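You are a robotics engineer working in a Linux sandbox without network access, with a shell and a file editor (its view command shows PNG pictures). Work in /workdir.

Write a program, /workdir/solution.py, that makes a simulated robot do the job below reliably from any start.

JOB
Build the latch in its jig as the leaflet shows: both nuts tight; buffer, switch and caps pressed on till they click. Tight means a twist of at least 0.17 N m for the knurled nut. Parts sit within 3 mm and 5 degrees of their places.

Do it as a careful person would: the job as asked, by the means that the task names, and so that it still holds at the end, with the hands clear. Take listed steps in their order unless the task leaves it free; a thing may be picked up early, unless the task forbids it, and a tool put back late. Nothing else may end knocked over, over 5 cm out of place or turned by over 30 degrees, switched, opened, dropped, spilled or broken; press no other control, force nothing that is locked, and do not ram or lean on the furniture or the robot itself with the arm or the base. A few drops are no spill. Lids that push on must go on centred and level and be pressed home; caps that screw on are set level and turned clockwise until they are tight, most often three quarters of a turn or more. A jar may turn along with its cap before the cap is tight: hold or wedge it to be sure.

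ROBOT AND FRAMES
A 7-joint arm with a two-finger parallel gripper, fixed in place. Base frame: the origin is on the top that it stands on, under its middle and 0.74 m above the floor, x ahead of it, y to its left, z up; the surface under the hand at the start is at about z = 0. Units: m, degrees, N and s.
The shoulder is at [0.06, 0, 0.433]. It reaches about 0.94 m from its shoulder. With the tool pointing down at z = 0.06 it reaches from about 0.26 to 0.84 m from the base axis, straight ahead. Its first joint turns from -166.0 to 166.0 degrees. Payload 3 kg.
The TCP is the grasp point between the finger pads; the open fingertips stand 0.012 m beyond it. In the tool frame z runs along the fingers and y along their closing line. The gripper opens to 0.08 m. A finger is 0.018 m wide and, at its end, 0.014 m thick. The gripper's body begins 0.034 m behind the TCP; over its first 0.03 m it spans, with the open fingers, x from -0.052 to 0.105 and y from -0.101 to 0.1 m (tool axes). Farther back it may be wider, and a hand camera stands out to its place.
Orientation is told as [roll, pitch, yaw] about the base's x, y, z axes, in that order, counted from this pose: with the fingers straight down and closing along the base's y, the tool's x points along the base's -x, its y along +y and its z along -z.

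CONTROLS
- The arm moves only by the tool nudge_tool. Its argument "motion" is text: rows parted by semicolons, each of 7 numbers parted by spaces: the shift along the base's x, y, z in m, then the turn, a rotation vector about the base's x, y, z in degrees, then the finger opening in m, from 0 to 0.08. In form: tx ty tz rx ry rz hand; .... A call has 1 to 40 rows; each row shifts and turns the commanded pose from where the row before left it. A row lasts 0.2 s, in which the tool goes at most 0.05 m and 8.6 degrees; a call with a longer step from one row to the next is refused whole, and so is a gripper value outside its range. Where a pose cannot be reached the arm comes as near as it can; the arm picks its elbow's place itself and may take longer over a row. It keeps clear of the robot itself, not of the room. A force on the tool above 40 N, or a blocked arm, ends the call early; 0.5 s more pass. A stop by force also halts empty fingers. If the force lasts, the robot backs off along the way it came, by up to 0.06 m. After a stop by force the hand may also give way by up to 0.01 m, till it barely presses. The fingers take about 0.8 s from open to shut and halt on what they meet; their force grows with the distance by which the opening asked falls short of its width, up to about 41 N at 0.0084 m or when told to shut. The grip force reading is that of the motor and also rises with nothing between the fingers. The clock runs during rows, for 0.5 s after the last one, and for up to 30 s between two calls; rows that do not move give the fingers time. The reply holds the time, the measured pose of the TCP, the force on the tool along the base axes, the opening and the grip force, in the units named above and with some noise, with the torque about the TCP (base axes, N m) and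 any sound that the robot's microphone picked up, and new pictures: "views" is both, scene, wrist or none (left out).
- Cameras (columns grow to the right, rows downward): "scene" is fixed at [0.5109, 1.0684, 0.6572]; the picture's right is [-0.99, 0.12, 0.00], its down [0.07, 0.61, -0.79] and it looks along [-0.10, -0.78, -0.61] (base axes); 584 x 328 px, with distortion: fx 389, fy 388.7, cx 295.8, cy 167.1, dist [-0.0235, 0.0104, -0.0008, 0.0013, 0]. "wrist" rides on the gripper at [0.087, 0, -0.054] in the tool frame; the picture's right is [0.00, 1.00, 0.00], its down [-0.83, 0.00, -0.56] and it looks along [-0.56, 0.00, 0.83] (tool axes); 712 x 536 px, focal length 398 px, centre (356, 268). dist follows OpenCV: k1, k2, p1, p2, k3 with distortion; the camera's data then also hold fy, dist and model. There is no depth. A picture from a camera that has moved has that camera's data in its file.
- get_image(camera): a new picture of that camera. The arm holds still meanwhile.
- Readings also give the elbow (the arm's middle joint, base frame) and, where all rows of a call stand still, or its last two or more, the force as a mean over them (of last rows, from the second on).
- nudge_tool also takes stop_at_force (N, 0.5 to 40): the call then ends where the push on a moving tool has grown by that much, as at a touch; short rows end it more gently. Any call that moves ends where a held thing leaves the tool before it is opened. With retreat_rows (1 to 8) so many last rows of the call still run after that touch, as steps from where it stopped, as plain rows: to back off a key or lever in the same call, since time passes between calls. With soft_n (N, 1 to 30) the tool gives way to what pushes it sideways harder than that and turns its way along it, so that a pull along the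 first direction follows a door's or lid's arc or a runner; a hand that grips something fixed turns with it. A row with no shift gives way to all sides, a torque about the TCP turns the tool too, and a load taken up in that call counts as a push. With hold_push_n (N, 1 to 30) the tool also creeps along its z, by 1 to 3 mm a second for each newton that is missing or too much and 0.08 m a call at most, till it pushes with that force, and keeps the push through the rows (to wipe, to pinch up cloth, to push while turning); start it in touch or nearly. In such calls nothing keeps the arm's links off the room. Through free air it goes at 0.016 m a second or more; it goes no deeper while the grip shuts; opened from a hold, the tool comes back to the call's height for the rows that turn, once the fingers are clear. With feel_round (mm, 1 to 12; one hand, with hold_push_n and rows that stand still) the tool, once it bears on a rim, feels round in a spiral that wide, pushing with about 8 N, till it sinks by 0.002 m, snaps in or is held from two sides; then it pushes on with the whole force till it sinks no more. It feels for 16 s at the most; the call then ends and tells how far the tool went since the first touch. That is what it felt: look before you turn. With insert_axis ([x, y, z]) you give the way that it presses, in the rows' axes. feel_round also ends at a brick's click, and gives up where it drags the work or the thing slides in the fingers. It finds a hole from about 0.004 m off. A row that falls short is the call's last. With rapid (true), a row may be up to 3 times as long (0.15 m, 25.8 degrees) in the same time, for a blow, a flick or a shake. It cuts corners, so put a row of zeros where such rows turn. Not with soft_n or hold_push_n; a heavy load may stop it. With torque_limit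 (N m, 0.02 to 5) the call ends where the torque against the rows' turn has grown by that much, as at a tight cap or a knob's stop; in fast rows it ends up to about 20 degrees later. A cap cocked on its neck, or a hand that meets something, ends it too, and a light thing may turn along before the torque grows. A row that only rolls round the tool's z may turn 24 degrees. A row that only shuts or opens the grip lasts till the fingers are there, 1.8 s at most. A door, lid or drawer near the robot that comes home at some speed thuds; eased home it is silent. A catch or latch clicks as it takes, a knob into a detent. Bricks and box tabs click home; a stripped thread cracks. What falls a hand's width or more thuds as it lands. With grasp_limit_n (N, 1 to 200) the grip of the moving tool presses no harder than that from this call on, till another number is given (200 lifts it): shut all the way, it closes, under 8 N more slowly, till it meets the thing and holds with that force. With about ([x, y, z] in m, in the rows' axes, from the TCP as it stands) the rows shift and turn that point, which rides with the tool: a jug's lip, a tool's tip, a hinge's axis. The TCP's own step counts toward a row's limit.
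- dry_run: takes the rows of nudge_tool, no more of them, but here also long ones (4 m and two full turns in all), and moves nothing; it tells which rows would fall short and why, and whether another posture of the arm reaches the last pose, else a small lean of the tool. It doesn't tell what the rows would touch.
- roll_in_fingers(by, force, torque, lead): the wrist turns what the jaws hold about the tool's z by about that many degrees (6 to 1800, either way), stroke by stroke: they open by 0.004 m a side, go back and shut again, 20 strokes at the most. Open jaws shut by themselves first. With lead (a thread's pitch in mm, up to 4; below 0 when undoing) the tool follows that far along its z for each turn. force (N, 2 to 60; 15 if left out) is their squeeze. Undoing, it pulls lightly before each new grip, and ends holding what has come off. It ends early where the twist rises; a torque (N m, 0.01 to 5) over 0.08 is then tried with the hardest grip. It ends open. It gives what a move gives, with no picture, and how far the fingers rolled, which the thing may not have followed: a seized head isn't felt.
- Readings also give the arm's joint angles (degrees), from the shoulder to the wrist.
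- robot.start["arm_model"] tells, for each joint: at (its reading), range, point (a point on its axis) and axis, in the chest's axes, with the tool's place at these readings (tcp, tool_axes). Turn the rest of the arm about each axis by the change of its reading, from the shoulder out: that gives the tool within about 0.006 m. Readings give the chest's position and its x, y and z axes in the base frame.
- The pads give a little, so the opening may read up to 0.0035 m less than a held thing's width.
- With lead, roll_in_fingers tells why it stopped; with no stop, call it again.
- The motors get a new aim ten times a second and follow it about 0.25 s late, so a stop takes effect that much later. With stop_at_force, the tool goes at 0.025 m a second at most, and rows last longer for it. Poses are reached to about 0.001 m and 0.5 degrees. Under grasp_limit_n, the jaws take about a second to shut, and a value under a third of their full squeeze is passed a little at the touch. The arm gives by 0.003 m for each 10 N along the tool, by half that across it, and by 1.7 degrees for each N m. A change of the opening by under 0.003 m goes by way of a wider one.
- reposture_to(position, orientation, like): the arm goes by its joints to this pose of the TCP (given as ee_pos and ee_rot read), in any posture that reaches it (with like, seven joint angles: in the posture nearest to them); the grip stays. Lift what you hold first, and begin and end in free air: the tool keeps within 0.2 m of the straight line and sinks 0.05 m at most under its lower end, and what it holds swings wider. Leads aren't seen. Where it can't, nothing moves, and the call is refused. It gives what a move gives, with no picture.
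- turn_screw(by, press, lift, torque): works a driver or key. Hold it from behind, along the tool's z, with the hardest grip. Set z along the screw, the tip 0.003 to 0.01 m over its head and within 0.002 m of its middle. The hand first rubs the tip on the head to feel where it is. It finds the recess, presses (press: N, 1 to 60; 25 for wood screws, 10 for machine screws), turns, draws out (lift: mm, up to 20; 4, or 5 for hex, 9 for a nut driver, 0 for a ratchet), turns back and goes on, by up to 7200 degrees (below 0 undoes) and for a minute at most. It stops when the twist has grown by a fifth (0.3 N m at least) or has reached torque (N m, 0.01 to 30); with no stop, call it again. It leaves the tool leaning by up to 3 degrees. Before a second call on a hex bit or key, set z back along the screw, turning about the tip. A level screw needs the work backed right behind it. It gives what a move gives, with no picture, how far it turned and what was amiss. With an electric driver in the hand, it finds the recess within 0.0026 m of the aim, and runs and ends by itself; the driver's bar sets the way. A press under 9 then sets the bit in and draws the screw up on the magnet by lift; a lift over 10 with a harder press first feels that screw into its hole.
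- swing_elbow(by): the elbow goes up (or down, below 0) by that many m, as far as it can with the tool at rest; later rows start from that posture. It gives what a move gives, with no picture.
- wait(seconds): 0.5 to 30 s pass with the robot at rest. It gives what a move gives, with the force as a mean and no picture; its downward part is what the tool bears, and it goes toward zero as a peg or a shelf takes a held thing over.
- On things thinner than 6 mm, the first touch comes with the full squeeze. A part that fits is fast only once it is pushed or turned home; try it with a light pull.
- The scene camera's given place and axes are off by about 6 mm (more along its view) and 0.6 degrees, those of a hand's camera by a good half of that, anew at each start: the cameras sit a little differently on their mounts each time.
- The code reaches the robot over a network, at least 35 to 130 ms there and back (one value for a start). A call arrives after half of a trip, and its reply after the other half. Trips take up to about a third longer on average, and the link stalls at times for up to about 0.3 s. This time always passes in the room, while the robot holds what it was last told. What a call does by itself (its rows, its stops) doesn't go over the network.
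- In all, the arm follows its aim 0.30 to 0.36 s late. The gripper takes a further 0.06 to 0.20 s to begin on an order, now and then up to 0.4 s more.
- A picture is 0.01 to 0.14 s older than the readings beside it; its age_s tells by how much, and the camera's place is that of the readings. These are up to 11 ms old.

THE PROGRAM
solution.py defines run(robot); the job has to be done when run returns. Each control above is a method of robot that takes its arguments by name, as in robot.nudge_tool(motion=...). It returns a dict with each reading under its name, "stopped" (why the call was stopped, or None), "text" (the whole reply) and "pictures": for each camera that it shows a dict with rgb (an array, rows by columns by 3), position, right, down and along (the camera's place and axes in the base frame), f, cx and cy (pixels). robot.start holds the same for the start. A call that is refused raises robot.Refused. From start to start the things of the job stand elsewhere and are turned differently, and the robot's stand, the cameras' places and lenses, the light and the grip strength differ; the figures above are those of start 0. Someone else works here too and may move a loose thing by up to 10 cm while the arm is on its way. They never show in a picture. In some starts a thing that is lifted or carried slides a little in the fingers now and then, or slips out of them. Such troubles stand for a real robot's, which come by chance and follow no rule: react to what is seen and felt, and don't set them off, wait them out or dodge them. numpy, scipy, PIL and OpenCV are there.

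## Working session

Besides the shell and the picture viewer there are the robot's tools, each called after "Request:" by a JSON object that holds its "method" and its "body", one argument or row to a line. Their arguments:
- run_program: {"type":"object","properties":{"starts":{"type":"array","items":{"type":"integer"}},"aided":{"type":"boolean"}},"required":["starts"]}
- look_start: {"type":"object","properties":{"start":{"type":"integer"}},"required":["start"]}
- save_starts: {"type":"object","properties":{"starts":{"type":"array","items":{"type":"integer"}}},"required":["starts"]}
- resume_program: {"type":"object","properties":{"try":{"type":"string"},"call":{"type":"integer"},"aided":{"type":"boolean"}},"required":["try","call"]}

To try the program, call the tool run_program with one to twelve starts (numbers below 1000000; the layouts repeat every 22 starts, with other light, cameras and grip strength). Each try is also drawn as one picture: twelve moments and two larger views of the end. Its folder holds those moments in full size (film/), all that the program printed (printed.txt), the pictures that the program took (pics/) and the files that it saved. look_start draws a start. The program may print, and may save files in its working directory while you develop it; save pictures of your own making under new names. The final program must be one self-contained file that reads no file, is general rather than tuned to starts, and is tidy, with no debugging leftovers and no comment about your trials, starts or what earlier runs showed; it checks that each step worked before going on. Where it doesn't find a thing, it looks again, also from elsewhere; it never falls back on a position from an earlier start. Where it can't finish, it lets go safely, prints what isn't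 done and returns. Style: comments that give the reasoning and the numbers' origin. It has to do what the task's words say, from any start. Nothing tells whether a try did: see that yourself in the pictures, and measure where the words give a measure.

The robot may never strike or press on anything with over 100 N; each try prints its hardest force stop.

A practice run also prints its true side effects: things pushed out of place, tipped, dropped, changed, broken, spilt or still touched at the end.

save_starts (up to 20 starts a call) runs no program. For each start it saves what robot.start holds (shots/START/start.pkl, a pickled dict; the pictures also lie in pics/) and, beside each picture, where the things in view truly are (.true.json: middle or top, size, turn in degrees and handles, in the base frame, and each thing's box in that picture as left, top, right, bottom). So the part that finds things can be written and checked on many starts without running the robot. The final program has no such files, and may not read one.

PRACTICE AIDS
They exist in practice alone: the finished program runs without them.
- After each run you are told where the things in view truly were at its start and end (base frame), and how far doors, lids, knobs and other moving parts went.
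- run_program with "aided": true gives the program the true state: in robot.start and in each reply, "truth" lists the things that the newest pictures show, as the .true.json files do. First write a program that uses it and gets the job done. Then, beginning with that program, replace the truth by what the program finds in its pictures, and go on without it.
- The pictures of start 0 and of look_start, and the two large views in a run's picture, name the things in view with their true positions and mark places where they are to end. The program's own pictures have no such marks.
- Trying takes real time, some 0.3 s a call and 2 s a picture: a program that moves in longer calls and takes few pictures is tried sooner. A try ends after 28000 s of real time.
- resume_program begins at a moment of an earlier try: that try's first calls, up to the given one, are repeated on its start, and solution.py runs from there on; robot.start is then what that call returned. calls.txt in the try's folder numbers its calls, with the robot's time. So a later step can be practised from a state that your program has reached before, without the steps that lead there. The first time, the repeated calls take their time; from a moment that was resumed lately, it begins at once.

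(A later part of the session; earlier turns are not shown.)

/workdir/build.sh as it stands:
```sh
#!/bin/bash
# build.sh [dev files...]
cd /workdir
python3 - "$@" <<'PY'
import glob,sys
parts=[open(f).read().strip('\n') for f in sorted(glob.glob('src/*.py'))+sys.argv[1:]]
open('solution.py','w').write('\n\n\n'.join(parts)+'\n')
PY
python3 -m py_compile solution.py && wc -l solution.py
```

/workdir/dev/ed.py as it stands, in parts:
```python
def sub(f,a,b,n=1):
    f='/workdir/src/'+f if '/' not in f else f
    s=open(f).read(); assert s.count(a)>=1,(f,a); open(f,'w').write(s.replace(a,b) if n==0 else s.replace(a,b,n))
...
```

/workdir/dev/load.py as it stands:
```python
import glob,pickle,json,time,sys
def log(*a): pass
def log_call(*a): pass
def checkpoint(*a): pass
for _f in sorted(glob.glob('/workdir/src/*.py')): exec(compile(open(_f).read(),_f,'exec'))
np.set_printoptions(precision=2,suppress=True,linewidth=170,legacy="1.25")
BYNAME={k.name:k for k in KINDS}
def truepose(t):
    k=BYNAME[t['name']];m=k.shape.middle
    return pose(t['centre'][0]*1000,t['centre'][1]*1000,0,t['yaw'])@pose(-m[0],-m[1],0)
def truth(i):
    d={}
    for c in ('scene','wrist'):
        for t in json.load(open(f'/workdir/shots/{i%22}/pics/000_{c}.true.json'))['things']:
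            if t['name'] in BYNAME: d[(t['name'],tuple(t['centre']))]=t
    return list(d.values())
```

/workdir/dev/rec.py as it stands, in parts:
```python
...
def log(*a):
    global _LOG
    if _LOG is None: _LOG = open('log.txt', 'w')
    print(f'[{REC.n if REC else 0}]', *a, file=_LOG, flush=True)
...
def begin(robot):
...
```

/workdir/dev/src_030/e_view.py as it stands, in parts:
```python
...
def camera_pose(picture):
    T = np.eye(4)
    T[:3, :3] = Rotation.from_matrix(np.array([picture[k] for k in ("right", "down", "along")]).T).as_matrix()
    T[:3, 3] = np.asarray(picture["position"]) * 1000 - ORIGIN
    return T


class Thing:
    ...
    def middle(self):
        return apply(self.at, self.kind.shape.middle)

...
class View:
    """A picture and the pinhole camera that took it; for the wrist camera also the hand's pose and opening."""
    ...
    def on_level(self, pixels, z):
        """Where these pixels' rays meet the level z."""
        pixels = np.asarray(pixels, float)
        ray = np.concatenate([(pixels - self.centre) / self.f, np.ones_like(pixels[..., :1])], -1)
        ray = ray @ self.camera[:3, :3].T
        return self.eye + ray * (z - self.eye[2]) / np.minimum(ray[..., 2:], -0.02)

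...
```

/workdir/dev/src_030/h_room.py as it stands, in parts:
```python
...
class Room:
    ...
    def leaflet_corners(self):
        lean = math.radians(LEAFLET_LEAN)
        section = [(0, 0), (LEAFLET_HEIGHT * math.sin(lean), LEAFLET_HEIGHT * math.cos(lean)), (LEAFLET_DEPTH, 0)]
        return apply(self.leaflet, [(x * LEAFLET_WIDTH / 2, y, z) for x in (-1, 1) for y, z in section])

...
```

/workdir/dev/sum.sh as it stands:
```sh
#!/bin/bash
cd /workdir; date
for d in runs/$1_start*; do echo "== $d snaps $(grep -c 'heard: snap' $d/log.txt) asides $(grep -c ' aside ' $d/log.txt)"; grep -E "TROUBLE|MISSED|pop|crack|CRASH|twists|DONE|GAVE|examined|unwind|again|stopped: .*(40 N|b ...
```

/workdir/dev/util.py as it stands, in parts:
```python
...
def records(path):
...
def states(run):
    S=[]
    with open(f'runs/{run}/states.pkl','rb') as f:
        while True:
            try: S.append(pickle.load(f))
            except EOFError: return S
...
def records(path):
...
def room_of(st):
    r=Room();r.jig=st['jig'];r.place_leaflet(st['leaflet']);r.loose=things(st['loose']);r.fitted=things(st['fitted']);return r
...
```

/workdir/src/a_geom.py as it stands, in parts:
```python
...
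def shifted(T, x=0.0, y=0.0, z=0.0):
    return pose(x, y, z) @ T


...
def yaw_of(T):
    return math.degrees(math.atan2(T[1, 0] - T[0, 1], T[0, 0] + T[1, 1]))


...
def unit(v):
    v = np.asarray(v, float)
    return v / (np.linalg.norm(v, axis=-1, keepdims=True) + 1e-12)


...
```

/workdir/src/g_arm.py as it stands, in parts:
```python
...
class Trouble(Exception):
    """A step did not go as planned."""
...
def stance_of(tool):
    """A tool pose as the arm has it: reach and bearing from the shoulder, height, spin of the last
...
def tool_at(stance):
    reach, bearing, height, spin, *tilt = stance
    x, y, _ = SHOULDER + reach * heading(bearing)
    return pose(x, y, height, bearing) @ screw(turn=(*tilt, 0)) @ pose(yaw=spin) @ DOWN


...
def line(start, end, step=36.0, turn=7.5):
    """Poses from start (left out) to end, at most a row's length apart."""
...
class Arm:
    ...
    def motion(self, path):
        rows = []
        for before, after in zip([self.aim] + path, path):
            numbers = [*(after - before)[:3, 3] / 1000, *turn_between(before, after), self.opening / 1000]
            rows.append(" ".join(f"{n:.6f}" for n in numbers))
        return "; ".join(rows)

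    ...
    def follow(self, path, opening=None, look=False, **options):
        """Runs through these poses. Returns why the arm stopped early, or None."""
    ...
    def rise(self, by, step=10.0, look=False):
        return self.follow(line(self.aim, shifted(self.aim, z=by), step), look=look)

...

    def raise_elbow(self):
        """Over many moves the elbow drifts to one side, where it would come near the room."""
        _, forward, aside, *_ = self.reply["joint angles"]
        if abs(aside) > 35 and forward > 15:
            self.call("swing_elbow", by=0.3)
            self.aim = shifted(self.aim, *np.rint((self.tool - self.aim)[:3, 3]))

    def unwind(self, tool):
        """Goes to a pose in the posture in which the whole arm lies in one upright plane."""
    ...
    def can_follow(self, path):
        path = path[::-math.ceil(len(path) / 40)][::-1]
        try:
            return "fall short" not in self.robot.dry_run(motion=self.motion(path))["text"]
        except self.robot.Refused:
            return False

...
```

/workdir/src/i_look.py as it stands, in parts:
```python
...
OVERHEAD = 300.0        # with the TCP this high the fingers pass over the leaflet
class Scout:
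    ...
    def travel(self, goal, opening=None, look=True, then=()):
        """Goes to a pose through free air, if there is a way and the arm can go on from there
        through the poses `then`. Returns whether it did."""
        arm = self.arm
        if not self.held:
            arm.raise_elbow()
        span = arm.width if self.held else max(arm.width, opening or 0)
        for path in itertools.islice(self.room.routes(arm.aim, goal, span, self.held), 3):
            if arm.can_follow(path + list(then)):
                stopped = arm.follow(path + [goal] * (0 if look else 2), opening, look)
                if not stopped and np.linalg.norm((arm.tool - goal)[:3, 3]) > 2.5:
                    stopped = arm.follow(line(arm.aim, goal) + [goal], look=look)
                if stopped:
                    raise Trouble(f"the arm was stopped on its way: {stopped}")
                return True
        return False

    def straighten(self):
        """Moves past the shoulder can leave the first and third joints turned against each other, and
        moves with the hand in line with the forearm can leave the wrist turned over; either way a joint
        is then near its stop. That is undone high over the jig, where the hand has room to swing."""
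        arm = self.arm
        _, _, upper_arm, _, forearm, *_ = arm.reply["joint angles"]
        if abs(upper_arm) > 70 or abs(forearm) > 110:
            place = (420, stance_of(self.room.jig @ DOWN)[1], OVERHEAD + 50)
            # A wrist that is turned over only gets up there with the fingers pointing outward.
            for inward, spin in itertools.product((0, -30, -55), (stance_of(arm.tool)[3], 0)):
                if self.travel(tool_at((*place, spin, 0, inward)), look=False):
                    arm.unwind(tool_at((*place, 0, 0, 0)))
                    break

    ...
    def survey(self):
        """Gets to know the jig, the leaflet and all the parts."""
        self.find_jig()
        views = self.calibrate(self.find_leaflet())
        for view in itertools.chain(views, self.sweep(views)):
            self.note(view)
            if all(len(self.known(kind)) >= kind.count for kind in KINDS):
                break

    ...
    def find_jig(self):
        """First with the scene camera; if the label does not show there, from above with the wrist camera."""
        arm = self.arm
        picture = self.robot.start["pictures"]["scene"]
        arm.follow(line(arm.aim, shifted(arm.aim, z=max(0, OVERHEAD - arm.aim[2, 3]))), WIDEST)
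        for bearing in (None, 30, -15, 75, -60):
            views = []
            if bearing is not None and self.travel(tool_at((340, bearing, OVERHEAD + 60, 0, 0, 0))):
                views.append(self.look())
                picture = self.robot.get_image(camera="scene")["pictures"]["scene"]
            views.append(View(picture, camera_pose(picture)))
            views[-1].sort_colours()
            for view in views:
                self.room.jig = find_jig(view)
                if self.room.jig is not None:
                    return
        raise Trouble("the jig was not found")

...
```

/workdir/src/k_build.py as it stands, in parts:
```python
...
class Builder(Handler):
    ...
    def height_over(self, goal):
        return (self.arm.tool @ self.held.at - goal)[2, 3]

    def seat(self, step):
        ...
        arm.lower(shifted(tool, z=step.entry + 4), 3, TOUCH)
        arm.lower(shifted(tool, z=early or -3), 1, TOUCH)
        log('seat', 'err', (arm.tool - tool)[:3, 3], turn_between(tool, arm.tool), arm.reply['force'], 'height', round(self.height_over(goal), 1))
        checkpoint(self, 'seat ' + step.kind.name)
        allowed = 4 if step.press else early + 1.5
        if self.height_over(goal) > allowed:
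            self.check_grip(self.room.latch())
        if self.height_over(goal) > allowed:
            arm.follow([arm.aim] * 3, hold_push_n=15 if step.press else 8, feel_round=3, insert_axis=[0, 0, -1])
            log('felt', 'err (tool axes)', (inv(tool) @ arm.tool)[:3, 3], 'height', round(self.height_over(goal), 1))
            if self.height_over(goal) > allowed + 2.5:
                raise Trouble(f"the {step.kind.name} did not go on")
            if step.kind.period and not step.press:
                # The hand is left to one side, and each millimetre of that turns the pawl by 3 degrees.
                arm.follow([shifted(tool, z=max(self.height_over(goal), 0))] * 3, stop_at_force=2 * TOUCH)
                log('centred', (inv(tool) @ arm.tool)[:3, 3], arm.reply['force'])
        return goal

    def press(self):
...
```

View /workdir/pics/t4.png

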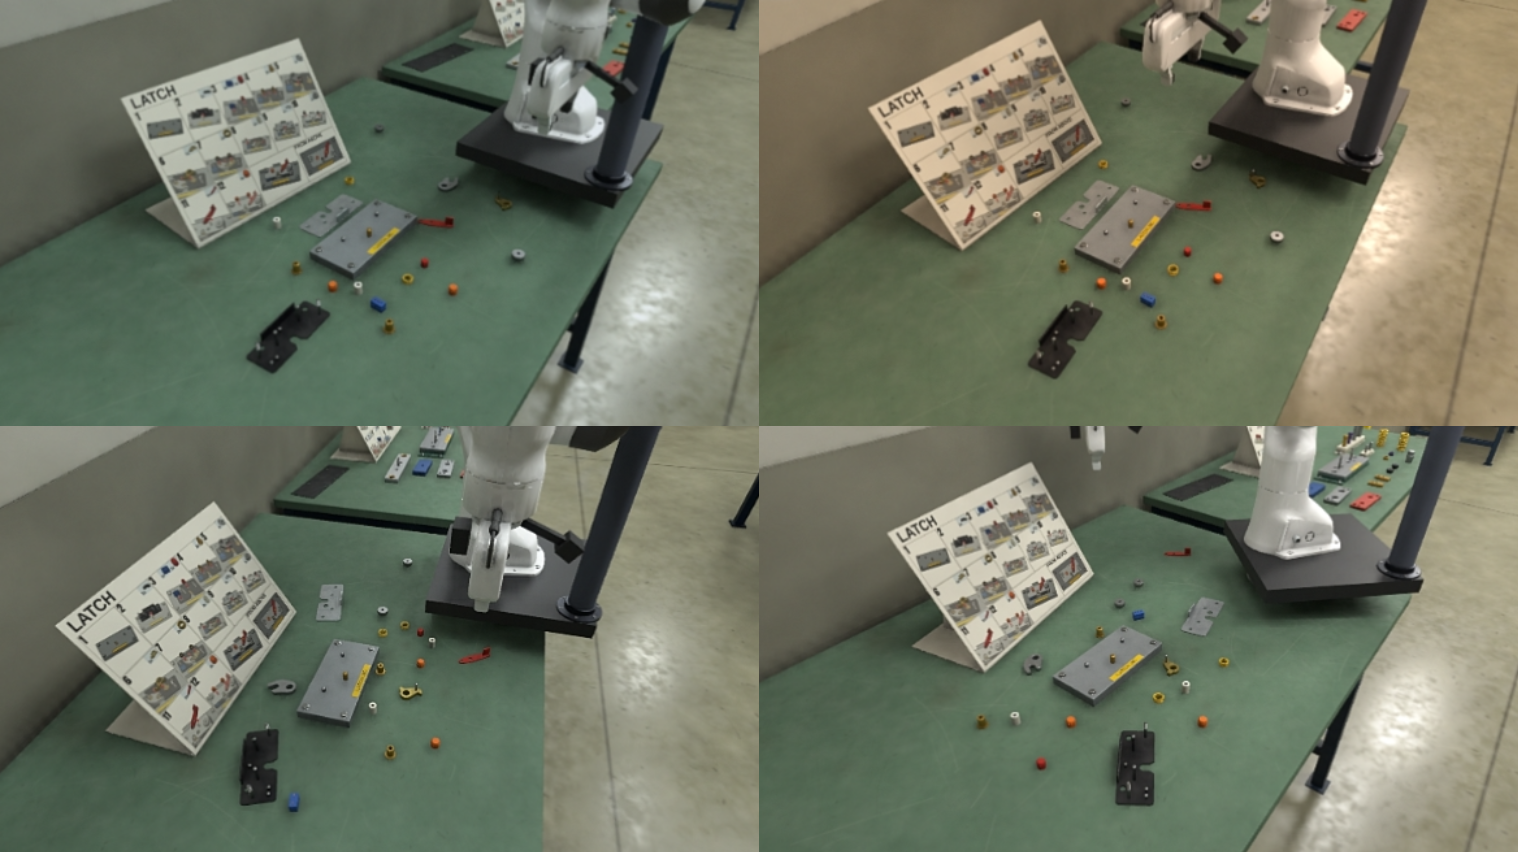

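```bash
cd /workdir; cat > solution.py <<'E'
import numpy as np
def run(robot):
    p0 = np.array(robot.start['ee_pos'])
    def dry(tag, pts, turns=None):
        rows=[];p=p0
        for i,q in enumerate(pts):
            q=np.array(q,float);d=q-p;p=q;t=turns[i] if turns else (0,0,0)
            rows.append('%f %f %f %f %f %f 0.08'%(*d,*t))
        try: print(tag, robot.dry_run(motion='; '.join(rows))['text'][:170].replace('would fall short','short'))
        except robot.Refused as e: print(tag,'refused',e)
    for z in (0.5,0.6,0.7,0.8):
        dry(f'over {z}',[(p0[0],p0[1],z),(-0.1,0.4,z),(0.18,0.4,z),(0.18,0.4,0.38)])
    for z in (0.55,0.65,0.75,0.85):
        dry(f'in {z}',[(p0[0],p0[1],0.5),(-0.3,0.3,z),(-0.3,0.0,z),(-0.1,-0.2,z),(0.25,-0.2,z),(0.4,0.1,0.45)],[(0,0,0),(0,0,30),(0,0,40),(0,0,50),(0,0,80),(0,0,50)])
    for z in (0.65,0.75,0.85):
        dry(f'top {z}',[(p0[0],p0[1],0.5),(-0.3,0.3,z),(-0.15,0.1,z),(0.1,0.25,z),(0.3,0.3,z),(0.3,0.3,0.45)])
E
```

```text
(no output)
```

Request:
{"method": "resume_program", "body": {
  "try": "034_start69",
  "call": 1
}}

```text
start 69: the program ran to its end; ended at 1 s after 11 calls; force stops 0; side effects: none; picture: runs/039_start69/film.png
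truly, at the start (base frame, m): back plate middle [0.133, 0.764, 0.019], turned -87.0 degrees; forked claw middle [0.147, 0.239, 0.005], turned -65.0 degrees; pawl middle [0.014, 0.233, 0.014], turned 120.0 degrees; flanged bush middle [0.01, 0.662, 0.01], turned -176.0 degrees; coil spring middle [0.335, 0.354, 0.004], turned -68.0 degrees; spacer sleeve middle [0.103, 0.623, 0.01], turned 18.0 degrees; flanged bush middle [0.228, 0.644, 0.01], turned 56.0 degrees; coil spring middle [0.049, 0.548, 0.004], turned 116.0 degrees; spacer sleeve middle [0.349, 0.569, 0.01], turned -11.0 degrees; cover plate middle [0.287, 0.474, 0.01], turned 91.0 degrees; release lever middle [0.097, 0.374, 0.011], turned 152.0 degrees; rubber buffer middle [0.046, 0.497, 0.008], turned -35.0 degrees; sensor switch middle [0.053, 0.633, 0.008], turned 178.0 degrees; knurled nut middle [-0.085, 0.379, 0.008], turned 147.0 degrees; push cap middle [-0.031, 0.527, 0.007], turned -102.0 degrees; knurled nut middle [0.422, 0.119, 0.008], turned 55.0 degrees
truly, at the end (base frame, m): back plate middle [0.133, 0.764, 0.019], turned -87.0 degrees; forked claw middle [0.147, 0.239, 0.005], turned -65.0 degrees; pawl middle [0.014, 0.233, 0.014], turned 120.0 degrees; flanged bush middle [0.01, 0.662, 0.01], turned -176.0 degrees; coil spring middle [0.335, 0.354, 0.004], turned -68.0 degrees; spacer sleeve middle [0.103, 0.623, 0.01], turned 18.0 degrees; flanged bush middle [0.228, 0.644, 0.01], turned 56.0 degrees; coil spring middle [0.049, 0.548, 0.004], turned 116.0 degrees; spacer sleeve middle [0.349, 0.569, 0.01], turned -11.0 degrees; cover plate middle [0.287, 0.474, 0.01], turned 91.0 degrees; release lever middle [0.097, 0.374, 0.011], turned 152.0 degrees; rubber buffer middle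 [0.046, 0.497, 0.008], turned -35.0 degrees; sensor switch middle [0.053, 0.633, 0.008], turned 178.0 degrees; knurled nut middle [-0.085, 0.379, 0.008], turned 147.0 degrees; push cap middle [-0.031, 0.527, 0.007], turned -102.0 degrees; knurled nut middle [0.422, 0.119, 0.008], turned 55.0 degrees
over 0.5 short: row 3, 4 (row 3: the arm would meet the robot's body; short by 0.245 m and 0.0 degrees; another posture of the arm reaches the last pose)
over 0.6 short: row 3, 4 (row 3: the arm would meet the robot's body; short by 0.264 m and 0.0 degrees; another posture of the arm reaches the last pose)
over 0.7 short: row 1, 2, 3, 4 (row 1: the arm would meet the robot's body; short by 0.082 m and 0.0 degrees; another posture of the arm reaches the last pose)
over 0.8 short: row 1, 2, 3, 4 (row 1: the arm would meet the robot's body; short by 0.177 m and 0.0 degrees; another posture of the arm reaches the last pose)
in 0.55 short: row 5, 6 (row 5: joint 1, 2 at its end (1 is at the shoulder); short by 0.219 m and 50.0 degrees; another posture of the arm reaches the last pose)
in 0.65 short: row 6 (row 6: joint 1, 2 at its end (1 is at the shoulder); short by 0.38 m and 49.0 degrees; another posture of the arm reaches the last pose)
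in 0.75 short: row 6 (row 6: joint 1, 2 at its end (1 is at the shoulder); short by 0.299 m and 34.0 degrees; another posture of the arm reaches the last pose)
in 0.85 short: row 2, 6 (row 2: the arm would meet the robot's body; short by 0.033 m and 2.0 degrees; another posture of the arm reaches the last pose)
top 0.65 short: row 3, 4, 5, 6 (row 3: the arm would meet the robot's body; short by 0.156 m and 0.0 degrees; another posture of the arm reaches the last pose)
top 0.75 short: row 3, 4, 5, 6 (row 3: the arm would meet the robot's body; short by 0.17 m and 0.0 degrees; another posture of the arm reaches the last pose)
top 0.85 short: row 2, 3, 4, 5, 6 (row 2: joint 7 at its end (1 is at the shoulder); short by 0.032 m and 0.0 degrees; another posture of the arm reaches the last pose)
```

```bash
cd /workdir; cat dev/ed.py; cat dev/main_until.py; cp -r src dev/src_034; python3 - <<'E'
exec(open('/workdir/dev/ed.py').read())
sub('src/i_look.py','''    def straighten(self):
''','''    def get_up(self):
        """Lifts the open hand. One that starts far round to the left may have the forearm behind the
        tall post on the stand; it then goes on round the back, and the arm is unwound on the right."""
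        arm = self.arm
        arm.follow(line(arm.aim, shifted(arm.aim, z=max(0, OVERHEAD - arm.aim[2, 3]))), WIDEST)
        _, bearing, _, spin, *_ = stance_of(arm.aim)
        if bearing > 90 and not arm.can_follow(line(arm.aim, tool_at((450, 70, OVERHEAD, -45, 0, 0)))):
            round_back = [tool_at((380, angle, 650, spin, 0, 0)) for angle in np.arange(bearing + 15, 270, 5)]
            path = line(arm.aim, round_back[0]) + round_back
            log('hooked', arm.can_follow(path))
            if arm.can_follow(path) and not arm.follow(path + path[-1:] * 2):
                arm.unwind(tool_at((380, -50, 600, 0, 0, 0)))

    def straighten(self):
''')
sub('src/i_look.py','''        self.find_jig()
        views''','''        self.get_up()
        self.find_jig()
        self.straighten()
        views''')
sub('src/i_look.py','''        arm = self.arm
        picture = self.robot.start["pictures"]["scene"]
        arm.follow(line(arm.aim, shifted(arm.aim, z=max(0, OVERHEAD - arm.aim[2, 3]))), WIDEST)
''','''        picture = self.robot.start["pictures"]["scene"]
''')
sub('src/g_arm.py','''    def raise_elbow(self):
''','''    def give_way(self):
        """Moves the aim until little pushes the hand sideways; a millimetre takes off 2 to 4 N."""
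        for _ in range(8):
            push = np.array(self.reply["force"][:2])
            if np.abs(push).max() < 2.5:
                break
            self.follow([shifted(self.aim, *np.rint(push / 4))] * 3)
            log('   gave way', push, self.reply['force'])

    def raise_elbow(self):
''')
sub('src/k_build.py','''            arm.follow([arm.aim] * 3, hold_push_n=15 if step.press else 8, feel_round=3, insert_axis=[0, 0, -1])
            log('felt', 'err (tool axes)', (inv(tool) @ arm.tool)[:3, 3], 'height', round(self.height_over(goal), 1))
            if self.height_over(goal) > allowed + 2.5:
                raise Trouble(f"the {step.kind.name} did not go on")
            if step.kind.period and not step.press:
                # The hand is left to one side, and each millimetre of that turns the pawl by 3 degrees.
                arm.follow([shifted(tool, z=max(self.height_over(goal), 0))] * 3, stop_at_force=2 * TOUCH)
                log('centred', (inv(tool) @ arm.tool)[:3, 3], arm.reply['force'])
        return goal
''','''            if not arm.follow([arm.aim] * 3, hold_push_n=15 if step.press else 8, feel_round=3, insert_axis=[0, 0, -1]):
                arm.give_way()          # it felt round till its time was up, and the aim is still out on the spiral
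            height = self.height_over(goal)
            log('felt', 'err (tool axes)', (inv(tool) @ arm.tool)[:3, 3], 'height', round(height, 1))
            if height > allowed + 2.5:
                self.doubt = goal[:3, 3]        # its twin may be there already
                raise Trouble(f"the {step.kind.name} did not go on")
            if early > max(height, 0):
                arm.rise(early - height, 2)     # back to where the fingers have room to open
                log('back up', round(self.height_over(goal), 1), arm.reply['force'])
            if step.kind.period and not step.press:
                # The hand is left to one side, and each millimetre of that turns the pawl by 3 degrees.
                arm.follow([shifted(tool, z=max(height, early))] * 3, stop_at_force=2 * TOUCH)
                log('centred', (inv(tool) @ arm.tool)[:3, 3], arm.reply['force'])
        return goal
''')
E
cat > dev/main_survey.py <<'E'
def run(robot):
    s=begin(robot)
    print([(t.kind.name,t.middle[:2].round().tolist(),round(float(t.score),2)) for t in s.room.loose]);print(open('log.txt').read()[:700])
E
sed -i 's/|again|/|pressed again|hooked|/' dev/sum.sh; ./build.sh dev/rec.py dev/main_survey.py
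```

```text
def sub(f,a,b,n=1):
    f='/workdir/src/'+f if '/' not in f else f
    s=open(f).read(); assert s.count(a)>=1,(f,a); open(f,'w').write(s.replace(a,b) if n==0 else s.replace(a,b,n))
def between(f,a,b,new):
    f='/workdir/src/'+f if '/' not in f else f
    s=open(f).read(); i=s.index(a); j=s.index(b,i) if b else len(s); open(f,'w').write(s[:i]+new+s[j:])
def run(robot):
    global STEPS
    s=begin(robot)
    STEPS=STEPS[:s.done+UNTIL]
    try: s.build()
    except Trouble as e: log('GAVE UP',e); print('gave up',e)
    except Exception: log('CRASH',traceback.format_exc()); print('CRASH'); return
    else: log('DONE',s.arm.reply['time'])
    s.withdraw()
UNTIL=1
2286 solution.py
```

Request:
{"method": "run_program", "body": {
  "starts": [69,1015]
}}

```text
start 69: the program crashed; ended at 2 s after 20 calls; force stops 0; side effects: none; picture: runs/040_start69/film.png
truly, at the start (base frame, m): back plate middle [0.133, 0.764, 0.019], turned -87.0 degrees; forked claw middle [0.147, 0.239, 0.005], turned -65.0 degrees; pawl middle [0.014, 0.233, 0.014], turned 120.0 degrees; flanged bush middle [0.01, 0.662, 0.01], turned -176.0 degrees; coil spring middle [0.335, 0.354, 0.004], turned -68.0 degrees; spacer sleeve middle [0.103, 0.623, 0.01], turned 18.0 degrees; flanged bush middle [0.228, 0.644, 0.01], turned 56.0 degrees; coil spring middle [0.049, 0.548, 0.004], turned 116.0 degrees; spacer sleeve middle [0.349, 0.569, 0.01], turned -11.0 degrees; cover plate middle [0.287, 0.474, 0.01], turned 91.0 degrees; release lever middle [0.097, 0.374, 0.011], turned 152.0 degrees; rubber buffer middle [0.046, 0.497, 0.008], turned -35.0 degrees; sensor switch middle [0.053, 0.633, 0.008], turned 178.0 degrees; knurled nut middle [-0.085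, 0.379, 0.008], turned 147.0 degrees; push cap middle [-0.031, 0.527, 0.007], turned -102.0 degrees; knurled nut middle [0.422, 0.119, 0.008], turned 55.0 degrees
truly, at the end (base frame, m): back plate middle [0.133, 0.764, 0.019], turned -87.0 degrees; forked claw middle [0.147, 0.239, 0.005], turned -65.0 degrees; pawl middle [0.014, 0.233, 0.014], turned 120.0 degrees; flanged bush middle [0.01, 0.662, 0.01], turned -176.0 degrees; coil spring middle [0.335, 0.354, 0.004], turned -68.0 degrees; spacer sleeve middle [0.103, 0.623, 0.01], turned 18.0 degrees; flanged bush middle [0.228, 0.644, 0.01], turned 56.0 degrees; coil spring middle [0.049, 0.548, 0.004], turned 116.0 degrees; spacer sleeve middle [0.349, 0.569, 0.01], turned -11.0 degrees; cover plate middle [0.287, 0.474, 0.01], turned 91.0 degrees; release lever middle [0.097, 0.374, 0.011], turned 152.0 degrees; rubber buffer middle [0.046, 0.497, 0.008], turned -35.0 degrees; sensor switch middle [0.053, 0.633, 0.008], turned 178.0 degrees; knurled nut middle [-0.085, 0.379, 0.008], turned 147.0 degrees; push cap middle [-0.031, 0.527, 0.007], turned -102.0 degrees; knurled nut middle [0.422, 0.119, 0.008], turned 55.0 degrees
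Traceback (most recent call last):
  File "solution.py", line 2285, in run
    s=begin(robot)
  File "solution.py", line 2277, in begin
    s=Builder(robot); s.survey(); m=s.arm.mount_error
                      ~~~~~~~~^^
  File "solution.py", line 1415, in survey
    views = self.calibrate(self.find_leaflet())
                           ~~~~~~~~~~~~~~~~~^^
  File "solution.py", line 1455, in find_leaflet
    raise Trouble("the leaflet and the jig were not found from above")
<run_path>.Trouble: the leaflet and the jig were not found from above

start 1015: the program crashed; ended at 5 s after 26 calls; force stops 0; side effects: none; picture: runs/040_start1015/film.png
truly, at the start (base frame, m): back plate middle [0.133, 0.764, 0.019], turned -87.0 degrees; forked claw middle [0.147, 0.239, 0.005], turned -65.0 degrees; pawl middle [0.014, 0.233, 0.014], turned 120.0 degrees; flanged bush middle [0.01, 0.662, 0.01], turned -176.0 degrees; coil spring middle [0.335, 0.354, 0.004], turned -68.0 degrees; spacer sleeve middle [0.103, 0.623, 0.01], turned 18.0 degrees; flanged bush middle [0.228, 0.644, 0.01], turned 56.0 degrees; coil spring middle [0.049, 0.548, 0.004], turned 116.0 degrees; spacer sleeve middle [0.349, 0.569, 0.01], turned -11.0 degrees; cover plate middle [0.287, 0.474, 0.01], turned 91.0 degrees; release lever middle [0.097, 0.374, 0.011], turned 152.0 degrees; rubber buffer middle [0.046, 0.497, 0.008], turned -35.0 degrees; sensor switch middle [0.053, 0.633, 0.008], turned 178.0 degrees; knurled nut middle [-0.085, 0.379, 0.008], turned 147.0 degrees; push cap middle [-0.031, 0.527, 0.007], turned -102.0 degrees; knurled nut middle [0.422, 0.119, 0.008], turned 55.0 degrees
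truly, at the end (base frame, m): back plate middle [0.133, 0.764, 0.019], turned -87.0 degrees; forked claw middle [0.147, 0.239, 0.005], turned -65.0 degrees; pawl middle [0.014, 0.233, 0.014], turned 120.0 degrees; flanged bush middle [0.01, 0.662, 0.01], turned -176.0 degrees; coil spring middle [0.335, 0.354, 0.004], turned -68.0 degrees; spacer sleeve middle [0.103, 0.623, 0.01], turned 18.0 degrees; flanged bush middle [0.228, 0.644, 0.01], turned 56.0 degrees; coil spring middle [0.049, 0.548, 0.004], turned 116.0 degrees; spacer sleeve middle [0.349, 0.569, 0.01], turned -11.0 degrees; cover plate middle [0.287, 0.474, 0.01], turned 91.0 degrees; release lever middle [0.097, 0.374, 0.011], turned 152.0 degrees; rubber buffer middle [0.046, 0.497, 0.008], turned -35.0 degrees; sensor switch middle [0.053, 0.633, 0.008], turned 178.0 degrees; knurled nut middle [-0.085, 0.379, 0.008], turned 147.0 degrees; push cap middle [-0.031, 0.527, 0.007], turned -102.0 degrees; knurled nut middle [0.422, 0.119, 0.008], turned 55.0 degrees
Traceback (most recent call last):
  File "solution.py", line 2285, in run
    s=begin(robot)
  File "solution.py", line 2277, in begin
    s=Builder(robot); s.survey(); m=s.arm.mount_error
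                      ~~~~~~~~^^
  File "solution.py", line 1415, in survey
    views = self.calibrate(self.find_leaflet())
                           ~~~~~~~~~~~~~~~~~^^
  File "solution.py", line 1455, in find_leaflet
    raise Trouble("the leaflet and the jig were not found from above")
<run_path>.Trouble: the leaflet and the jig were not found from above
```

```bash
cd /workdir; cat > /tmp/a.py <<'E'
exec(open('/workdir/dev/util.py').read())
for run in ('040_start69','040_start1015'):
    R=records(run);print(open(f'runs/{run}/log.txt').read())
    for i,(n,kw,r) in enumerate(R[:9]):
        print(i,n,len(kw.get('motion','').split(';')),r.get('ee_pos'),r.get('joint angles'), r['text'][:260] if n=='dry_run' else '')
E
OMP_NUM_THREADS=1 python3 /tmp/a.py
```

```text
[3] hooked False

0 start 1 [-0.242, 0.5048, 0.3269] [9.6, -49.3, 99.2, 113.0, 53.5, 68.5, 87.2] 
1 nudge_tool 1 [-0.2418, 0.5049, 0.3269] [9.6, -49.3, 99.2, 113.0, 53.5, 68.5, 87.2] 
2 dry_run 16 None None would fall short: row 9, 10, 11, 12, 13, 14, 15 (row 9: the arm would meet the robot's body; short by 0.03 m and 2.0 degrees; another posture of the arm reaches the last pose)
3 dry_run 39 None None would fall short: row 11, 12, 14, 15, 16, 17, 18, 19, 20, 21, 22, 23, 24, 25, 26, 27, 28, 29, 30, 31, 32, 33, 34, 35, 36, 37, 38, 39 (row 11: the arm would meet the robot's body; short by 0.011 m and 0.0 degrees; another posture of the arm reaches the last pos
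4 dry_run 39 None None would fall short: row 11, 12, 14, 15, 16, 17, 18, 19, 20, 21, 22, 23, 24, 25, 26, 27, 28, 29, 30, 31, 32, 33, 34, 35, 36, 37, 38, 39 (row 11: the arm would meet the robot's body; short by 0.011 m and 0.0 degrees; another posture of the arm reaches the last pos
5 dry_run 15 None None would fall short: row 10, 11, 12, 13, 14, 15 (row 10: the arm would meet the robot's body; short by 0.01 m and 1.0 degrees; another posture of the arm reaches the last pose)
6 dry_run 15 None None would fall short: row 10, 11, 12, 13, 14, 15 (row 10: the arm would meet the robot's body; short by 0.01 m and 2.0 degrees; another posture of the arm reaches the last pose)
7 dry_run 15 None None would fall short: row 7, 8, 9, 10, 11, 12, 13, 14, 15 (row 7: the arm would meet the robot's body; short by 0.028 m and 4.0 degrees; another posture of the arm reaches the last pose)
8 dry_run 15 None None would fall short: row 7, 8, 9, 10, 11, 12, 13, 14, 15 (row 7: the arm would meet the robot's body; short by 0.027 m and 5.0 degrees; another posture of the arm reaches the last pose)
[3] hooked False

0 start 1 [-0.0866, 0.3245, 0.2758] [46.8, -49.2, 75.6, 158.3, 60.4, 57.4, 71.9] 
1 nudge_tool 1 [-0.088, 0.3216, 0.3014] [50.1, -51.8, 70.1, 158.0, 57.0, 61.7, 73.6] 
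2 dry_run 11 None None would fall short: row 3, 4, 5, 6, 7, 8, 9, 10, 11 (row 3: the arm would meet the robot's body; short by 0.019 m and 2.0 degrees; another posture of the arm reaches the last pose)
3 dry_run 40 None None would fall short: row 1, 2, 3, 4, 5, 6, 7, 8, 9, 10, 11, 13, 14, 15, 16, 17, 18, 19, 20, 21, 22, 23, 24, 25, 26, 27, 28, 29, 30, 31, 32, 33, 34, 35, 36, 37, 39 (row 1: the arm would meet the robot's body; short by 0.01 m and 0.0 degrees; another posture of the
4 dry_run 40 None None would fall short: row 1, 2, 3, 4, 5, 6, 7, 8, 9, 10, 11, 13, 14, 15, 16, 17, 18, 19, 20, 21, 22, 23, 24, 25, 26, 27, 28, 29, 30, 31, 32, 33, 34, 35, 36, 37, 39 (row 1: the arm would meet the robot's body; short by 0.01 m and 0.0 degrees; another posture of the
5 dry_run 9 None None would fall short: row 3, 4, 5, 6, 7, 8, 9 (row 3: the arm would meet the robot's body; short by 0.031 m and 5.0 degrees; another posture of the arm reaches the last pose)
6 dry_run 11 None None would fall short: row 5, 6, 7, 8, 9, 10, 11 (row 5: the arm would meet the robot's body; short by 0.03 m and 5.0 degrees; another posture of the arm reaches the last pose)
7 dry_run 10 None None would fall short: row 3, 4, 5, 6, 7, 8, 9, 10 (row 3: the arm would meet the robot's body; short by 0.018 m and 5.0 degrees; another posture of the arm reaches the last pose)
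8 dry_run 12 None None would fall short: row 5, 6, 7, 8, 9, 10, 11, 12 (row 5: the arm would meet the robot's body; short by 0.018 m and 5.0 degrees; another posture of the arm reaches the last pose)
```

```bash
cd /workdir; cat > /tmp/a.py <<'E'
exec(open('/workdir/dev/util.py').read())
s=pickle.load(open(f'shots/1015/start.pkl','rb'));print(np.array(s['arm_model']['point'])*1000+(0,0,433), np.array(s['arm_model']['axis']))
for i,px in ((1015,(607,180)),(3,(1360-759,155)),(1010,(580,610-426)),(0,(1400-759,570-426))):
    s=pickle.load(open(f'shots/{i}/start.pkl','rb'));p=s['pictures']['scene'];v=View(p,camera_pose(p))
    print(v.on_level(np.array(px)/1.3,108))
E
OMP_NUM_THREADS=1 python3 /tmp/a.py
```

```text
[[  60.     0.   433. ]
 [  60.     0.   433. ]
 [-103.7 -174.4  639.6]
 [-152.8 -109.9  655.1]
 [-113.7  240.9  482.8]
 [-113.7  240.9  482.8]
 [ -86.4  324.6  375.9]] [[ 0.    0.    1.  ]
 [-0.73  0.68  0.  ]
 [-0.52 -0.55  0.65]
 [-0.61 -0.29 -0.73]
 [ 0.26  0.8  -0.54]
 [-0.95  0.31  0.  ]
 [-0.    0.   -1.  ]]
[-161.95  164.91  108.  ]
[-171.23  160.93  108.  ]
[-159.75  169.71  108.  ]
[-159.82  174.71  108.  ]
```

Request:
{"method": "save_starts", "body": {
  "starts": [1037,1059,1081,1103,1125,1147,1169,1191,1213,1235,1257,1279,1032,1054,1076,1098,1120,1142,1164,1186]
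}}

```text
shots/1037: start.pkl, pics/000_scene.true.json, pics/000_wrist.true.json
shots/1059: start.pkl, pics/000_scene.true.json, pics/000_wrist.true.json
shots/1081: start.pkl, pics/000_scene.true.json, pics/000_wrist.true.json
shots/1103: start.pkl, pics/000_scene.true.json, pics/000_wrist.true.json
shots/1125: start.pkl, pics/000_scene.true.json, pics/000_wrist.true.json
shots/1147: start.pkl, pics/000_scene.true.json, pics/000_wrist.true.json
shots/1169: start.pkl, pics/000_scene.true.json, pics/000_wrist.true.json
shots/1191: start.pkl, pics/000_scene.true.json, pics/000_wrist.true.json
shots/1213: start.pkl, pics/000_scene.true.json, pics/000_wrist.true.json
shots/1235: start.pkl, pics/000_scene.true.json, pics/000_wrist.true.json
shots/1257: start.pkl, pics/000_scene.true.json, pics/000_wrist.true.json
shots/1279: start.pkl, pics/000_scene.true.json, pics/000_wrist.true.json
shots/1032: start.pkl, pics/000_scene.true.json, pics/000_wrist.true.json
shots/1054: start.pkl, pics/000_scene.true.json, pics/000_wrist.true.json
shots/1076: start.pkl, pics/000_scene.true.json, pics/000_wrist.true.json
shots/1098: start.pkl, pics/000_scene.true.json, pics/000_wrist.true.json
shots/1120: start.pkl, pics/000_scene.true.json, pics/000_wrist.true.json
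shots/1142: start.pkl, pics/000_scene.true.json, pics/000_wrist.true.json
shots/1164: start.pkl, pics/000_scene.true.json, pics/000_wrist.true.json
shots/1186: start.pkl, pics/000_scene.true.json, pics/000_wrist.true.json
```

```bash
cd /workdir; cat > /tmp/a.py <<'E'
exec(open('/workdir/dev/util.py').read())
import os
for i in sorted(int(x) for x in os.listdir('shots') if x.isdigit()):
    if i%22 in (3,20):
        s=pickle.load(open(f'shots/{i}/start.pkl','rb'));P=np.array(s['arm_model']['point'])*1000+(0,0,433)
        e,w=P[3],P[4];d=unit((w-e)[:2]);side=np.cross(np.r_[d,0],np.r_[np.array([-160,172])-e[:2],0])[2]
        print(i,i%22,s['ee_pos'],s['joint angles'],'elbow',e,'wrist',w,'post left of forearm by',round(side))
E
OMP_NUM_THREADS=1 python3 /tmp/a.py
```

```text
3 3 [0.135, 0.3792, 0.316] [77.5, -17.3, 1.4, 156.4, 0.6, 40.9, 78.3] elbow [ 54.7 -14.4 759.3] wrist [117.3 293.1 523. ] post left of forearm by 248
20 20 [-0.0349, 0.4886, 0.3523] [79.8, -2.9, 21.1, 134.3, 1.4, 48.3, 99.9] elbow [ 41.6  65.4 752.5] wrist [-19.3 401.7 559. ] post left of forearm by 179
1010 20 [0.0284, 0.4567, 0.3309] [54.5, -9.0, 39.6, 142.8, 8.2, 44.5, 87.9] elbow [ 25.   41.5 755.1] wrist [ 25.2 368.9 538.1] post left of forearm by 185
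1015 3 [-0.0866, 0.3245, 0.2758] [46.8, -49.2, 75.6, 158.3, 60.4, 57.4, 71.9] elbow [-152.8 -109.9  655.1] wrist [-113.7  240.9  482.8] post left of forearm by 38
1032 20 [0.471, 0.1017, 0.347] [11.9, -14.5, 2.0, 148.2, 0.7, 46.3, 13.3] elbow [ 59.9   3.  759.6] wrist [385.3  81.2 554.1] post left of forearm by 216
1037 3 [0.4535, 0.2954, 0.3538] [34.7, -3.7, 2.1, 135.2, 0.2, 48.4, 36.7] elbow [109.2  37.9 753.7] wrist [383.2 242.7 560.7] post left of forearm by 269
1054 20 [0.1891, 0.5198, 0.3511] [76.0, 3.4, 0.0, 126.8, 0.0, 49.7, 76.0] elbow [ 84.5  98.3 743.5] wrist [168.1 434.3 558.2] post left of forearm by 255
1059 3 [0.1211, 0.3943, 0.311] [78.5, -14.4, 2.8, 154.5, 1.1, 40.0, 80.4] elbow [ 56.3   1.8 759.6] wrist [106.5 307.5 518.2] post left of forearm by 241
1076 20 [0.2523, 0.4144, 0.291] [62.8, -2.4, 2.3, 144.8, 0.2, 37.6, 65.0] elbow [ 88.7  63.2 752.2] wrist [215.1 334.7 498.1] post left of forearm by 271
1081 3 [0.4358, 0.3512, 0.3373] [42.4, 1.4, 0.6, 131.8, 0.0, 46.8, 43.1] elbow [125.9  61.4 747. ] wrist [371.7 291.1 544.2] post left of forearm by 276
1098 20 [0.0262, 0.4968, 0.2864] [94.3, 4.3, -0.4, 137.1, 0.1, 38.5, 93.8] elbow [ 52.7 105.6 742. ] wrist [ 32.2 408.9 493.3] post left of forearm by 208
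1103 3 [0.1793, 0.3725, 0.2683] [70.1, -9.2, 2.2, 157.4, 0.7, 31.8, 71.7] elbow [ 67.4  29.9 758.2] wrist [152.  288.8 475.2] post left of forearm by 260
1120 20 [0.5069, 0.2122, 0.35] [24.8, -3.0, 0.6, 135.0, 0.0, 48.0, 25.4] elbow [119.6  28.5 752.9] wrist [427.3 174.4 557.1] post left of forearm by 249
1125 3 [-0.1814, 0.4181, 0.3054] [32.3, 55.4, 93.0, 134.2, -61.9, 68.6, -198.0] elbow [233.7 207.3 616.2] wrist [-97.5 391.2 512.4] post left of forearm by 222
1142 20 [0.0742, 0.5329, 0.2761] [96.4, 10.6, -7.9, 130.4, 2.3, 39.2, 86.8] elbow [ 55.8 138.7 728.7] wrist [ 69.4 444.8 483. ] post left of forearm by 217
1147 3 [0.2308, 0.3406, 0.3344] [61.2, -20.8, 2.2, 156.3, 1.1, 44.5, 62.5] elbow [ 40.4 -29.1 757.7] wrist [190.2 262.4 541.4] post left of forearm by 270
1164 20 [0.1806, 0.3602, 0.3349] [70.3, -21.0, 1.2, 156.4, 0.6, 44.6, 71.0] elbow [ 46.2 -33.6 757.6] wrist [152.2 277.1 541.9] post left of forearm by 262
1169 3 [-0.1043, 0.5443, 0.279] [128.7, 16.4, -22.3, 122.7, 9.1, 42.4, 100.4] elbow [-17.3 146.4 714.6] wrist [-88.2 457.9 486.1] post left of forearm by 133
1186 20 [0.435, 0.1018, 0.3488] [13.9, -21.0, 1.4, 154.0, 0.7, 47.0, 14.6] elbow [ 24.2  -6.8 757.6] wrist [350.1  79.5 556. ] post left of forearm by 220
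1191 3 [-0.0453, 0.4357, 0.3435] [57.2, -14.2, 46.4, 143.7, 14.0, 47.1, 93.1] elbow [ -2.3  13.7 753.3] wrist [-40.4 347.8 550.4] post left of forearm by 139
1213 3 [0.3059, 0.3568, 0.2488] [54.6, 0.2, 0.9, 150.1, 0.0, 29.6, 55.4] elbow [107.6  69.  748.7] wrist [256.  284.4 455.7] post left of forearm by 279
1235 3 [-0.1302, 0.4947, 0.262] [129.5, 12.3, -18.3, 131.2, 6.4, 37.2, 106.5] elbow [-11.7 127.6 725. ] wrist [-105.1  410.4  468.9] post left of forearm by 127
1257 3 [0.3621, 0.323, 0.253] [46.2, 0.8, 0.7, 148.4, 0.0, 30.7, 46.9] elbow [119.5  63.5 747.8] wrist [302.  258.6 459.9] post left of forearm by 278
1279 3 [0.4056, 0.3411, 0.3086] [44.4, -0.1, 0.2, 138.8, 0.0, 41.4, 44.6] elbow [118.2  57.4 749.2] wrist [343.  279.1 515.6] post left of forearm by 277
```

```bash
cd /workdir; cat > dev/main_x.py <<'E'
def run(robot):
    robot.start=dict(robot.start); robot.start['pictures']=robot.get_image(camera='wrist')['pictures']
    arm=Arm(robot);print(stance_of(arm.aim))
    def dry(tag,path):
        path = path[::-math.ceil(len(path) / 40)][::-1]
        t=robot.dry_run(motion=arm.motion(path))['text']
        print(tag,len(path),t[t.find('(row'):][:75] if 'fall short' in t else 'OK')
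    r,b,z,spin,*_=stance_of(arm.aim)
    for d in ((300,0,0),(300,100,0),(200,150,50),(0,200,0),(100,200,-30),(300,100,150),(0,0,150),(-100,150,0)):
        dry(d,[shifted(arm.aim,*np.multiply(d,t)) for t in np.linspace(0.1,1,10)])
    for R in (470,540):
      for Z in (450,650):
        rb=[tool_at((R,a,Z,spin,0,0)) for a in np.arange(b,270,5)]
        dry(('back',R,Z),line(arm.aim,rb[0])+rb)
    for R in (470,560):
      for s in (spin,-70):
        m=tool_at((R,b,350,spin,0,0))
        dry(('front',R,s),line(arm.aim,m)+line(m,tool_at((R,60,350,s,0,0))))
E
./build.sh dev/rec.py dev/main_x.py
```

```text
2301 solution.py
```

Request:
{"method": "resume_program", "body": {
  "try": "040_start1015",
  "call": 1
}}

```text
start 1015: the program ran to its end; ended at 3 s after 17 calls; force stops 0; side effects: none; picture: runs/042_start1015/film.png
truly, at the start (base frame, m): back plate middle [0.133, 0.764, 0.019], turned -87.0 degrees; forked claw middle [0.147, 0.239, 0.005], turned -65.0 degrees; pawl middle [0.014, 0.233, 0.014], turned 120.0 degrees; flanged bush middle [0.01, 0.662, 0.01], turned -176.0 degrees; coil spring middle [0.335, 0.354, 0.004], turned -68.0 degrees; spacer sleeve middle [0.103, 0.623, 0.01], turned 18.0 degrees; flanged bush middle [0.228, 0.644, 0.01], turned 56.0 degrees; coil spring middle [0.049, 0.548, 0.004], turned 116.0 degrees; spacer sleeve middle [0.349, 0.569, 0.01], turned -11.0 degrees; cover plate middle [0.287, 0.474, 0.01], turned 91.0 degrees; release lever middle [0.097, 0.374, 0.011], turned 152.0 degrees; rubber buffer middle [0.046, 0.497, 0.008], turned -35.0 degrees; sensor switch middle [0.053, 0.633, 0.008], turned 178.0 degrees; knurled nut middle [-0.085, 0.379, 0.008], turned 147.0 degrees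; push cap middle [-0.031, 0.527, 0.007], turned -102.0 degrees; knurled nut middle [0.422, 0.119, 0.008], turned 55.0 degrees
truly, at the end (base frame, m): back plate middle [0.133, 0.764, 0.019], turned -87.0 degrees; forked claw middle [0.147, 0.239, 0.005], turned -65.0 degrees; pawl middle [0.014, 0.233, 0.014], turned 120.0 degrees; flanged bush middle [0.01, 0.662, 0.01], turned -176.0 degrees; coil spring middle [0.335, 0.354, 0.004], turned -68.0 degrees; spacer sleeve middle [0.103, 0.623, 0.01], turned 18.0 degrees; flanged bush middle [0.228, 0.644, 0.01], turned 56.0 degrees; coil spring middle [0.049, 0.548, 0.004], turned 116.0 degrees; spacer sleeve middle [0.349, 0.569, 0.01], turned -11.0 degrees; cover plate middle [0.287, 0.474, 0.01], turned 91.0 degrees; release lever middle [0.097, 0.374, 0.011], turned 152.0 degrees; rubber buffer middle [0.046, 0.497, 0.008], turned -35.0 degrees; sensor switch middle [0.053, 0.633, 0.008], turned 178.0 degrees; knurled nut middle [-0.085, 0.379, 0.008], turned 147.0 degrees; push cap middle [-0.031, 0.527, 0.007], turned -102.0 degrees; knurled nut middle [0.422, 0.119, 0.008], turned 55.0 degrees
[ 354.02  114.71  301.   -114.61    0.      0.  ]
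(300, 0, 0) 10 (row 3: the arm would meet the robot's body; short by 0.019 m and 0.0 degre
(300, 100, 0) 10 (row 3: the arm would meet the robot's body; short by 0.031 m and 0.0 degre
(200, 150, 50) 10 (row 3: the arm would meet the robot's body; short by 0.017 m and 0.0 degre
(0, 200, 0) 10 OK
(100, 200, -30) 10 (row 4: the arm would meet the robot's body; short by 0.021 m and 0.0 degre
(300, 100, 150) 10 (row 3: the arm would meet the robot's body; short by 0.034 m and 0.0 degre
(0, 0, 150) 10 OK
(-100, 150, 0) 10 OK
('back', 470, 450) 38 OK
('back', 470, 650) 22 (row 6: the arm would meet the robot's body; short by 0.067 m and 0.0 degre
('back', 540, 450) 39 OK
('back', 540, 650) 22 (row 6: the arm would meet the robot's body; short by 0.048 m and 0.0 degre
('front', 470, -114.61184033312924) 17 (row 6: the arm would meet the robot's body; short by 0.01 m and 1.0 degree
('front', 470, -70) 17 (row 6: the arm would meet the robot's body; short by 0.012 m and 0.0 degre
('front', 560, -114.61184033312924) 21 (row 10: the arm would meet the robot's body; short by 0.036 m and 4.0 degr
('front', 560, -70) 21 (row 10: the arm would meet the robot's body; short by 0.036 m and 1.0 degr
```

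Request:
{"method": "resume_program", "body": {
  "try": "034_start69",
  "call": 1
}}

```text
start 69: the program ran to its end; ended at 2 s after 17 calls; force stops 0; side effects: none; picture: runs/043_start69/film.png
truly, at the start (base frame, m): back plate middle [0.133, 0.764, 0.019], turned -87.0 degrees; forked claw middle [0.147, 0.239, 0.005], turned -65.0 degrees; pawl middle [0.014, 0.233, 0.014], turned 120.0 degrees; flanged bush middle [0.01, 0.662, 0.01], turned -176.0 degrees; coil spring middle [0.335, 0.354, 0.004], turned -68.0 degrees; spacer sleeve middle [0.103, 0.623, 0.01], turned 18.0 degrees; flanged bush middle [0.228, 0.644, 0.01], turned 56.0 degrees; coil spring middle [0.049, 0.548, 0.004], turned 116.0 degrees; spacer sleeve middle [0.349, 0.569, 0.01], turned -11.0 degrees; cover plate middle [0.287, 0.474, 0.01], turned 91.0 degrees; release lever middle [0.097, 0.374, 0.011], turned 152.0 degrees; rubber buffer middle [0.046, 0.497, 0.008], turned -35.0 degrees; sensor switch middle [0.053, 0.633, 0.008], turned 178.0 degrees; knurled nut middle [-0.085, 0.379, 0.008], turned 147.0 degrees; push cap middle [-0.031, 0.527, 0.007], turned -102.0 degrees; knurled nut middle [0.422, 0.119, 0.008], turned 55.0 degrees
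truly, at the end (base frame, m): back plate middle [0.133, 0.764, 0.019], turned -87.0 degrees; forked claw middle [0.147, 0.239, 0.005], turned -65.0 degrees; pawl middle [0.014, 0.233, 0.014], turned 120.0 degrees; flanged bush middle [0.01, 0.662, 0.01], turned -176.0 degrees; coil spring middle [0.335, 0.354, 0.004], turned -68.0 degrees; spacer sleeve middle [0.103, 0.623, 0.01], turned 18.0 degrees; flanged bush middle [0.228, 0.644, 0.01], turned 56.0 degrees; coil spring middle [0.049, 0.548, 0.004], turned 116.0 degrees; spacer sleeve middle [0.349, 0.569, 0.01], turned -11.0 degrees; cover plate middle [0.287, 0.474, 0.01], turned 91.0 degrees; release lever middle [0.097, 0.374, 0.011], turned 152.0 degrees; rubber buffer middle [0.046, 0.497, 0.008], turned -35.0 degrees; sensor switch middle [0.053, 0.633, 0.008], turned 178.0 degrees; knurled nut middle [-0.085, 0.379, 0.008], turned 147.0 degrees; push cap middle [-0.031, 0.527, 0.007], turned -102.0 degrees; knurled nut middle [0.422, 0.119, 0.008], turned 55.0 degrees
[ 588.22  120.87  326.5  -120.87    0.      0.  ]
(300, 0, 0) 10 (row 9: the arm would meet the robot's body; short by 0.007 m and 0.0 degre
(300, 100, 0) 10 (row 6: the arm would meet the robot's body; short by 0.009 m and 0.0 degre
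(200, 150, 50) 10 (row 6: the arm would meet the robot's body; short by 0.026 m and 0.0 degre
(0, 200, 0) 10 (row 5: the arm would meet the robot's body; short by 0.01 m and 0.0 degree
(100, 200, -30) 10 (row 5: the arm would meet the robot's body; short by 0.022 m and 0.0 degre
(300, 100, 150) 10 (row 6: the arm would meet the robot's body; short by 0.034 m and 0.0 degre
(0, 0, 150) 10 OK
(-100, 150, 0) 10 (row 6: the arm would meet the robot's body; short by 0.009 m and 0.0 degre
('back', 470, 450) 35 OK
('back', 470, 650) 40 OK
('back', 540, 450) 34 OK
('back', 540, 650) 40 OK
('front', 470, -120.86853928300684) 18 (row 9: the arm would meet the robot's body; short by 0.01 m and 1.0 degree
('front', 470, -70) 18 (row 9: the arm would meet the robot's body; short by 0.012 m and 0.0 degre
('front', 560, -120.86853928300684) 19 (row 8: the arm would meet the robot's body; short by 0.024 m and 2.0 degre
('front', 560, -70) 19 (row 8: the arm would meet the robot's body; short by 0.022 m and 0.0 degre
```

```bash
cd /workdir; cat > /tmp/a.py <<'E'
exec(open('/workdir/dev/util.py').read())
for run in ('021_start25','034_start64'):
    st=states(run)[0][2];room=room_of(st);print(room.jig[:3,3],yaw_of(room.jig));print(room.leaflet_corners())
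E
OMP_NUM_THREADS=1 python3 /tmp/a.py
```

```text
[180.13 499.96   0.  ] -89.98455665560819
[[432.18 709.64   0.  ]
 [544.76 697.21 242.89]
 [626.   688.23   0.  ]
 [386.08 292.17   0.  ]
 [498.66 279.74 242.89]
 [579.9  270.77   0.  ]]
[279.88 399.91  -0.  ] -90.00708783997392
[[473.21 634.28  -0.  ]
 [586.4  630.32 242.89]
 [668.09 627.45  -0.  ]
 [458.5  214.54   0.  ]
 [571.69 210.58 242.89]
 [653.38 207.71   0.  ]]
```

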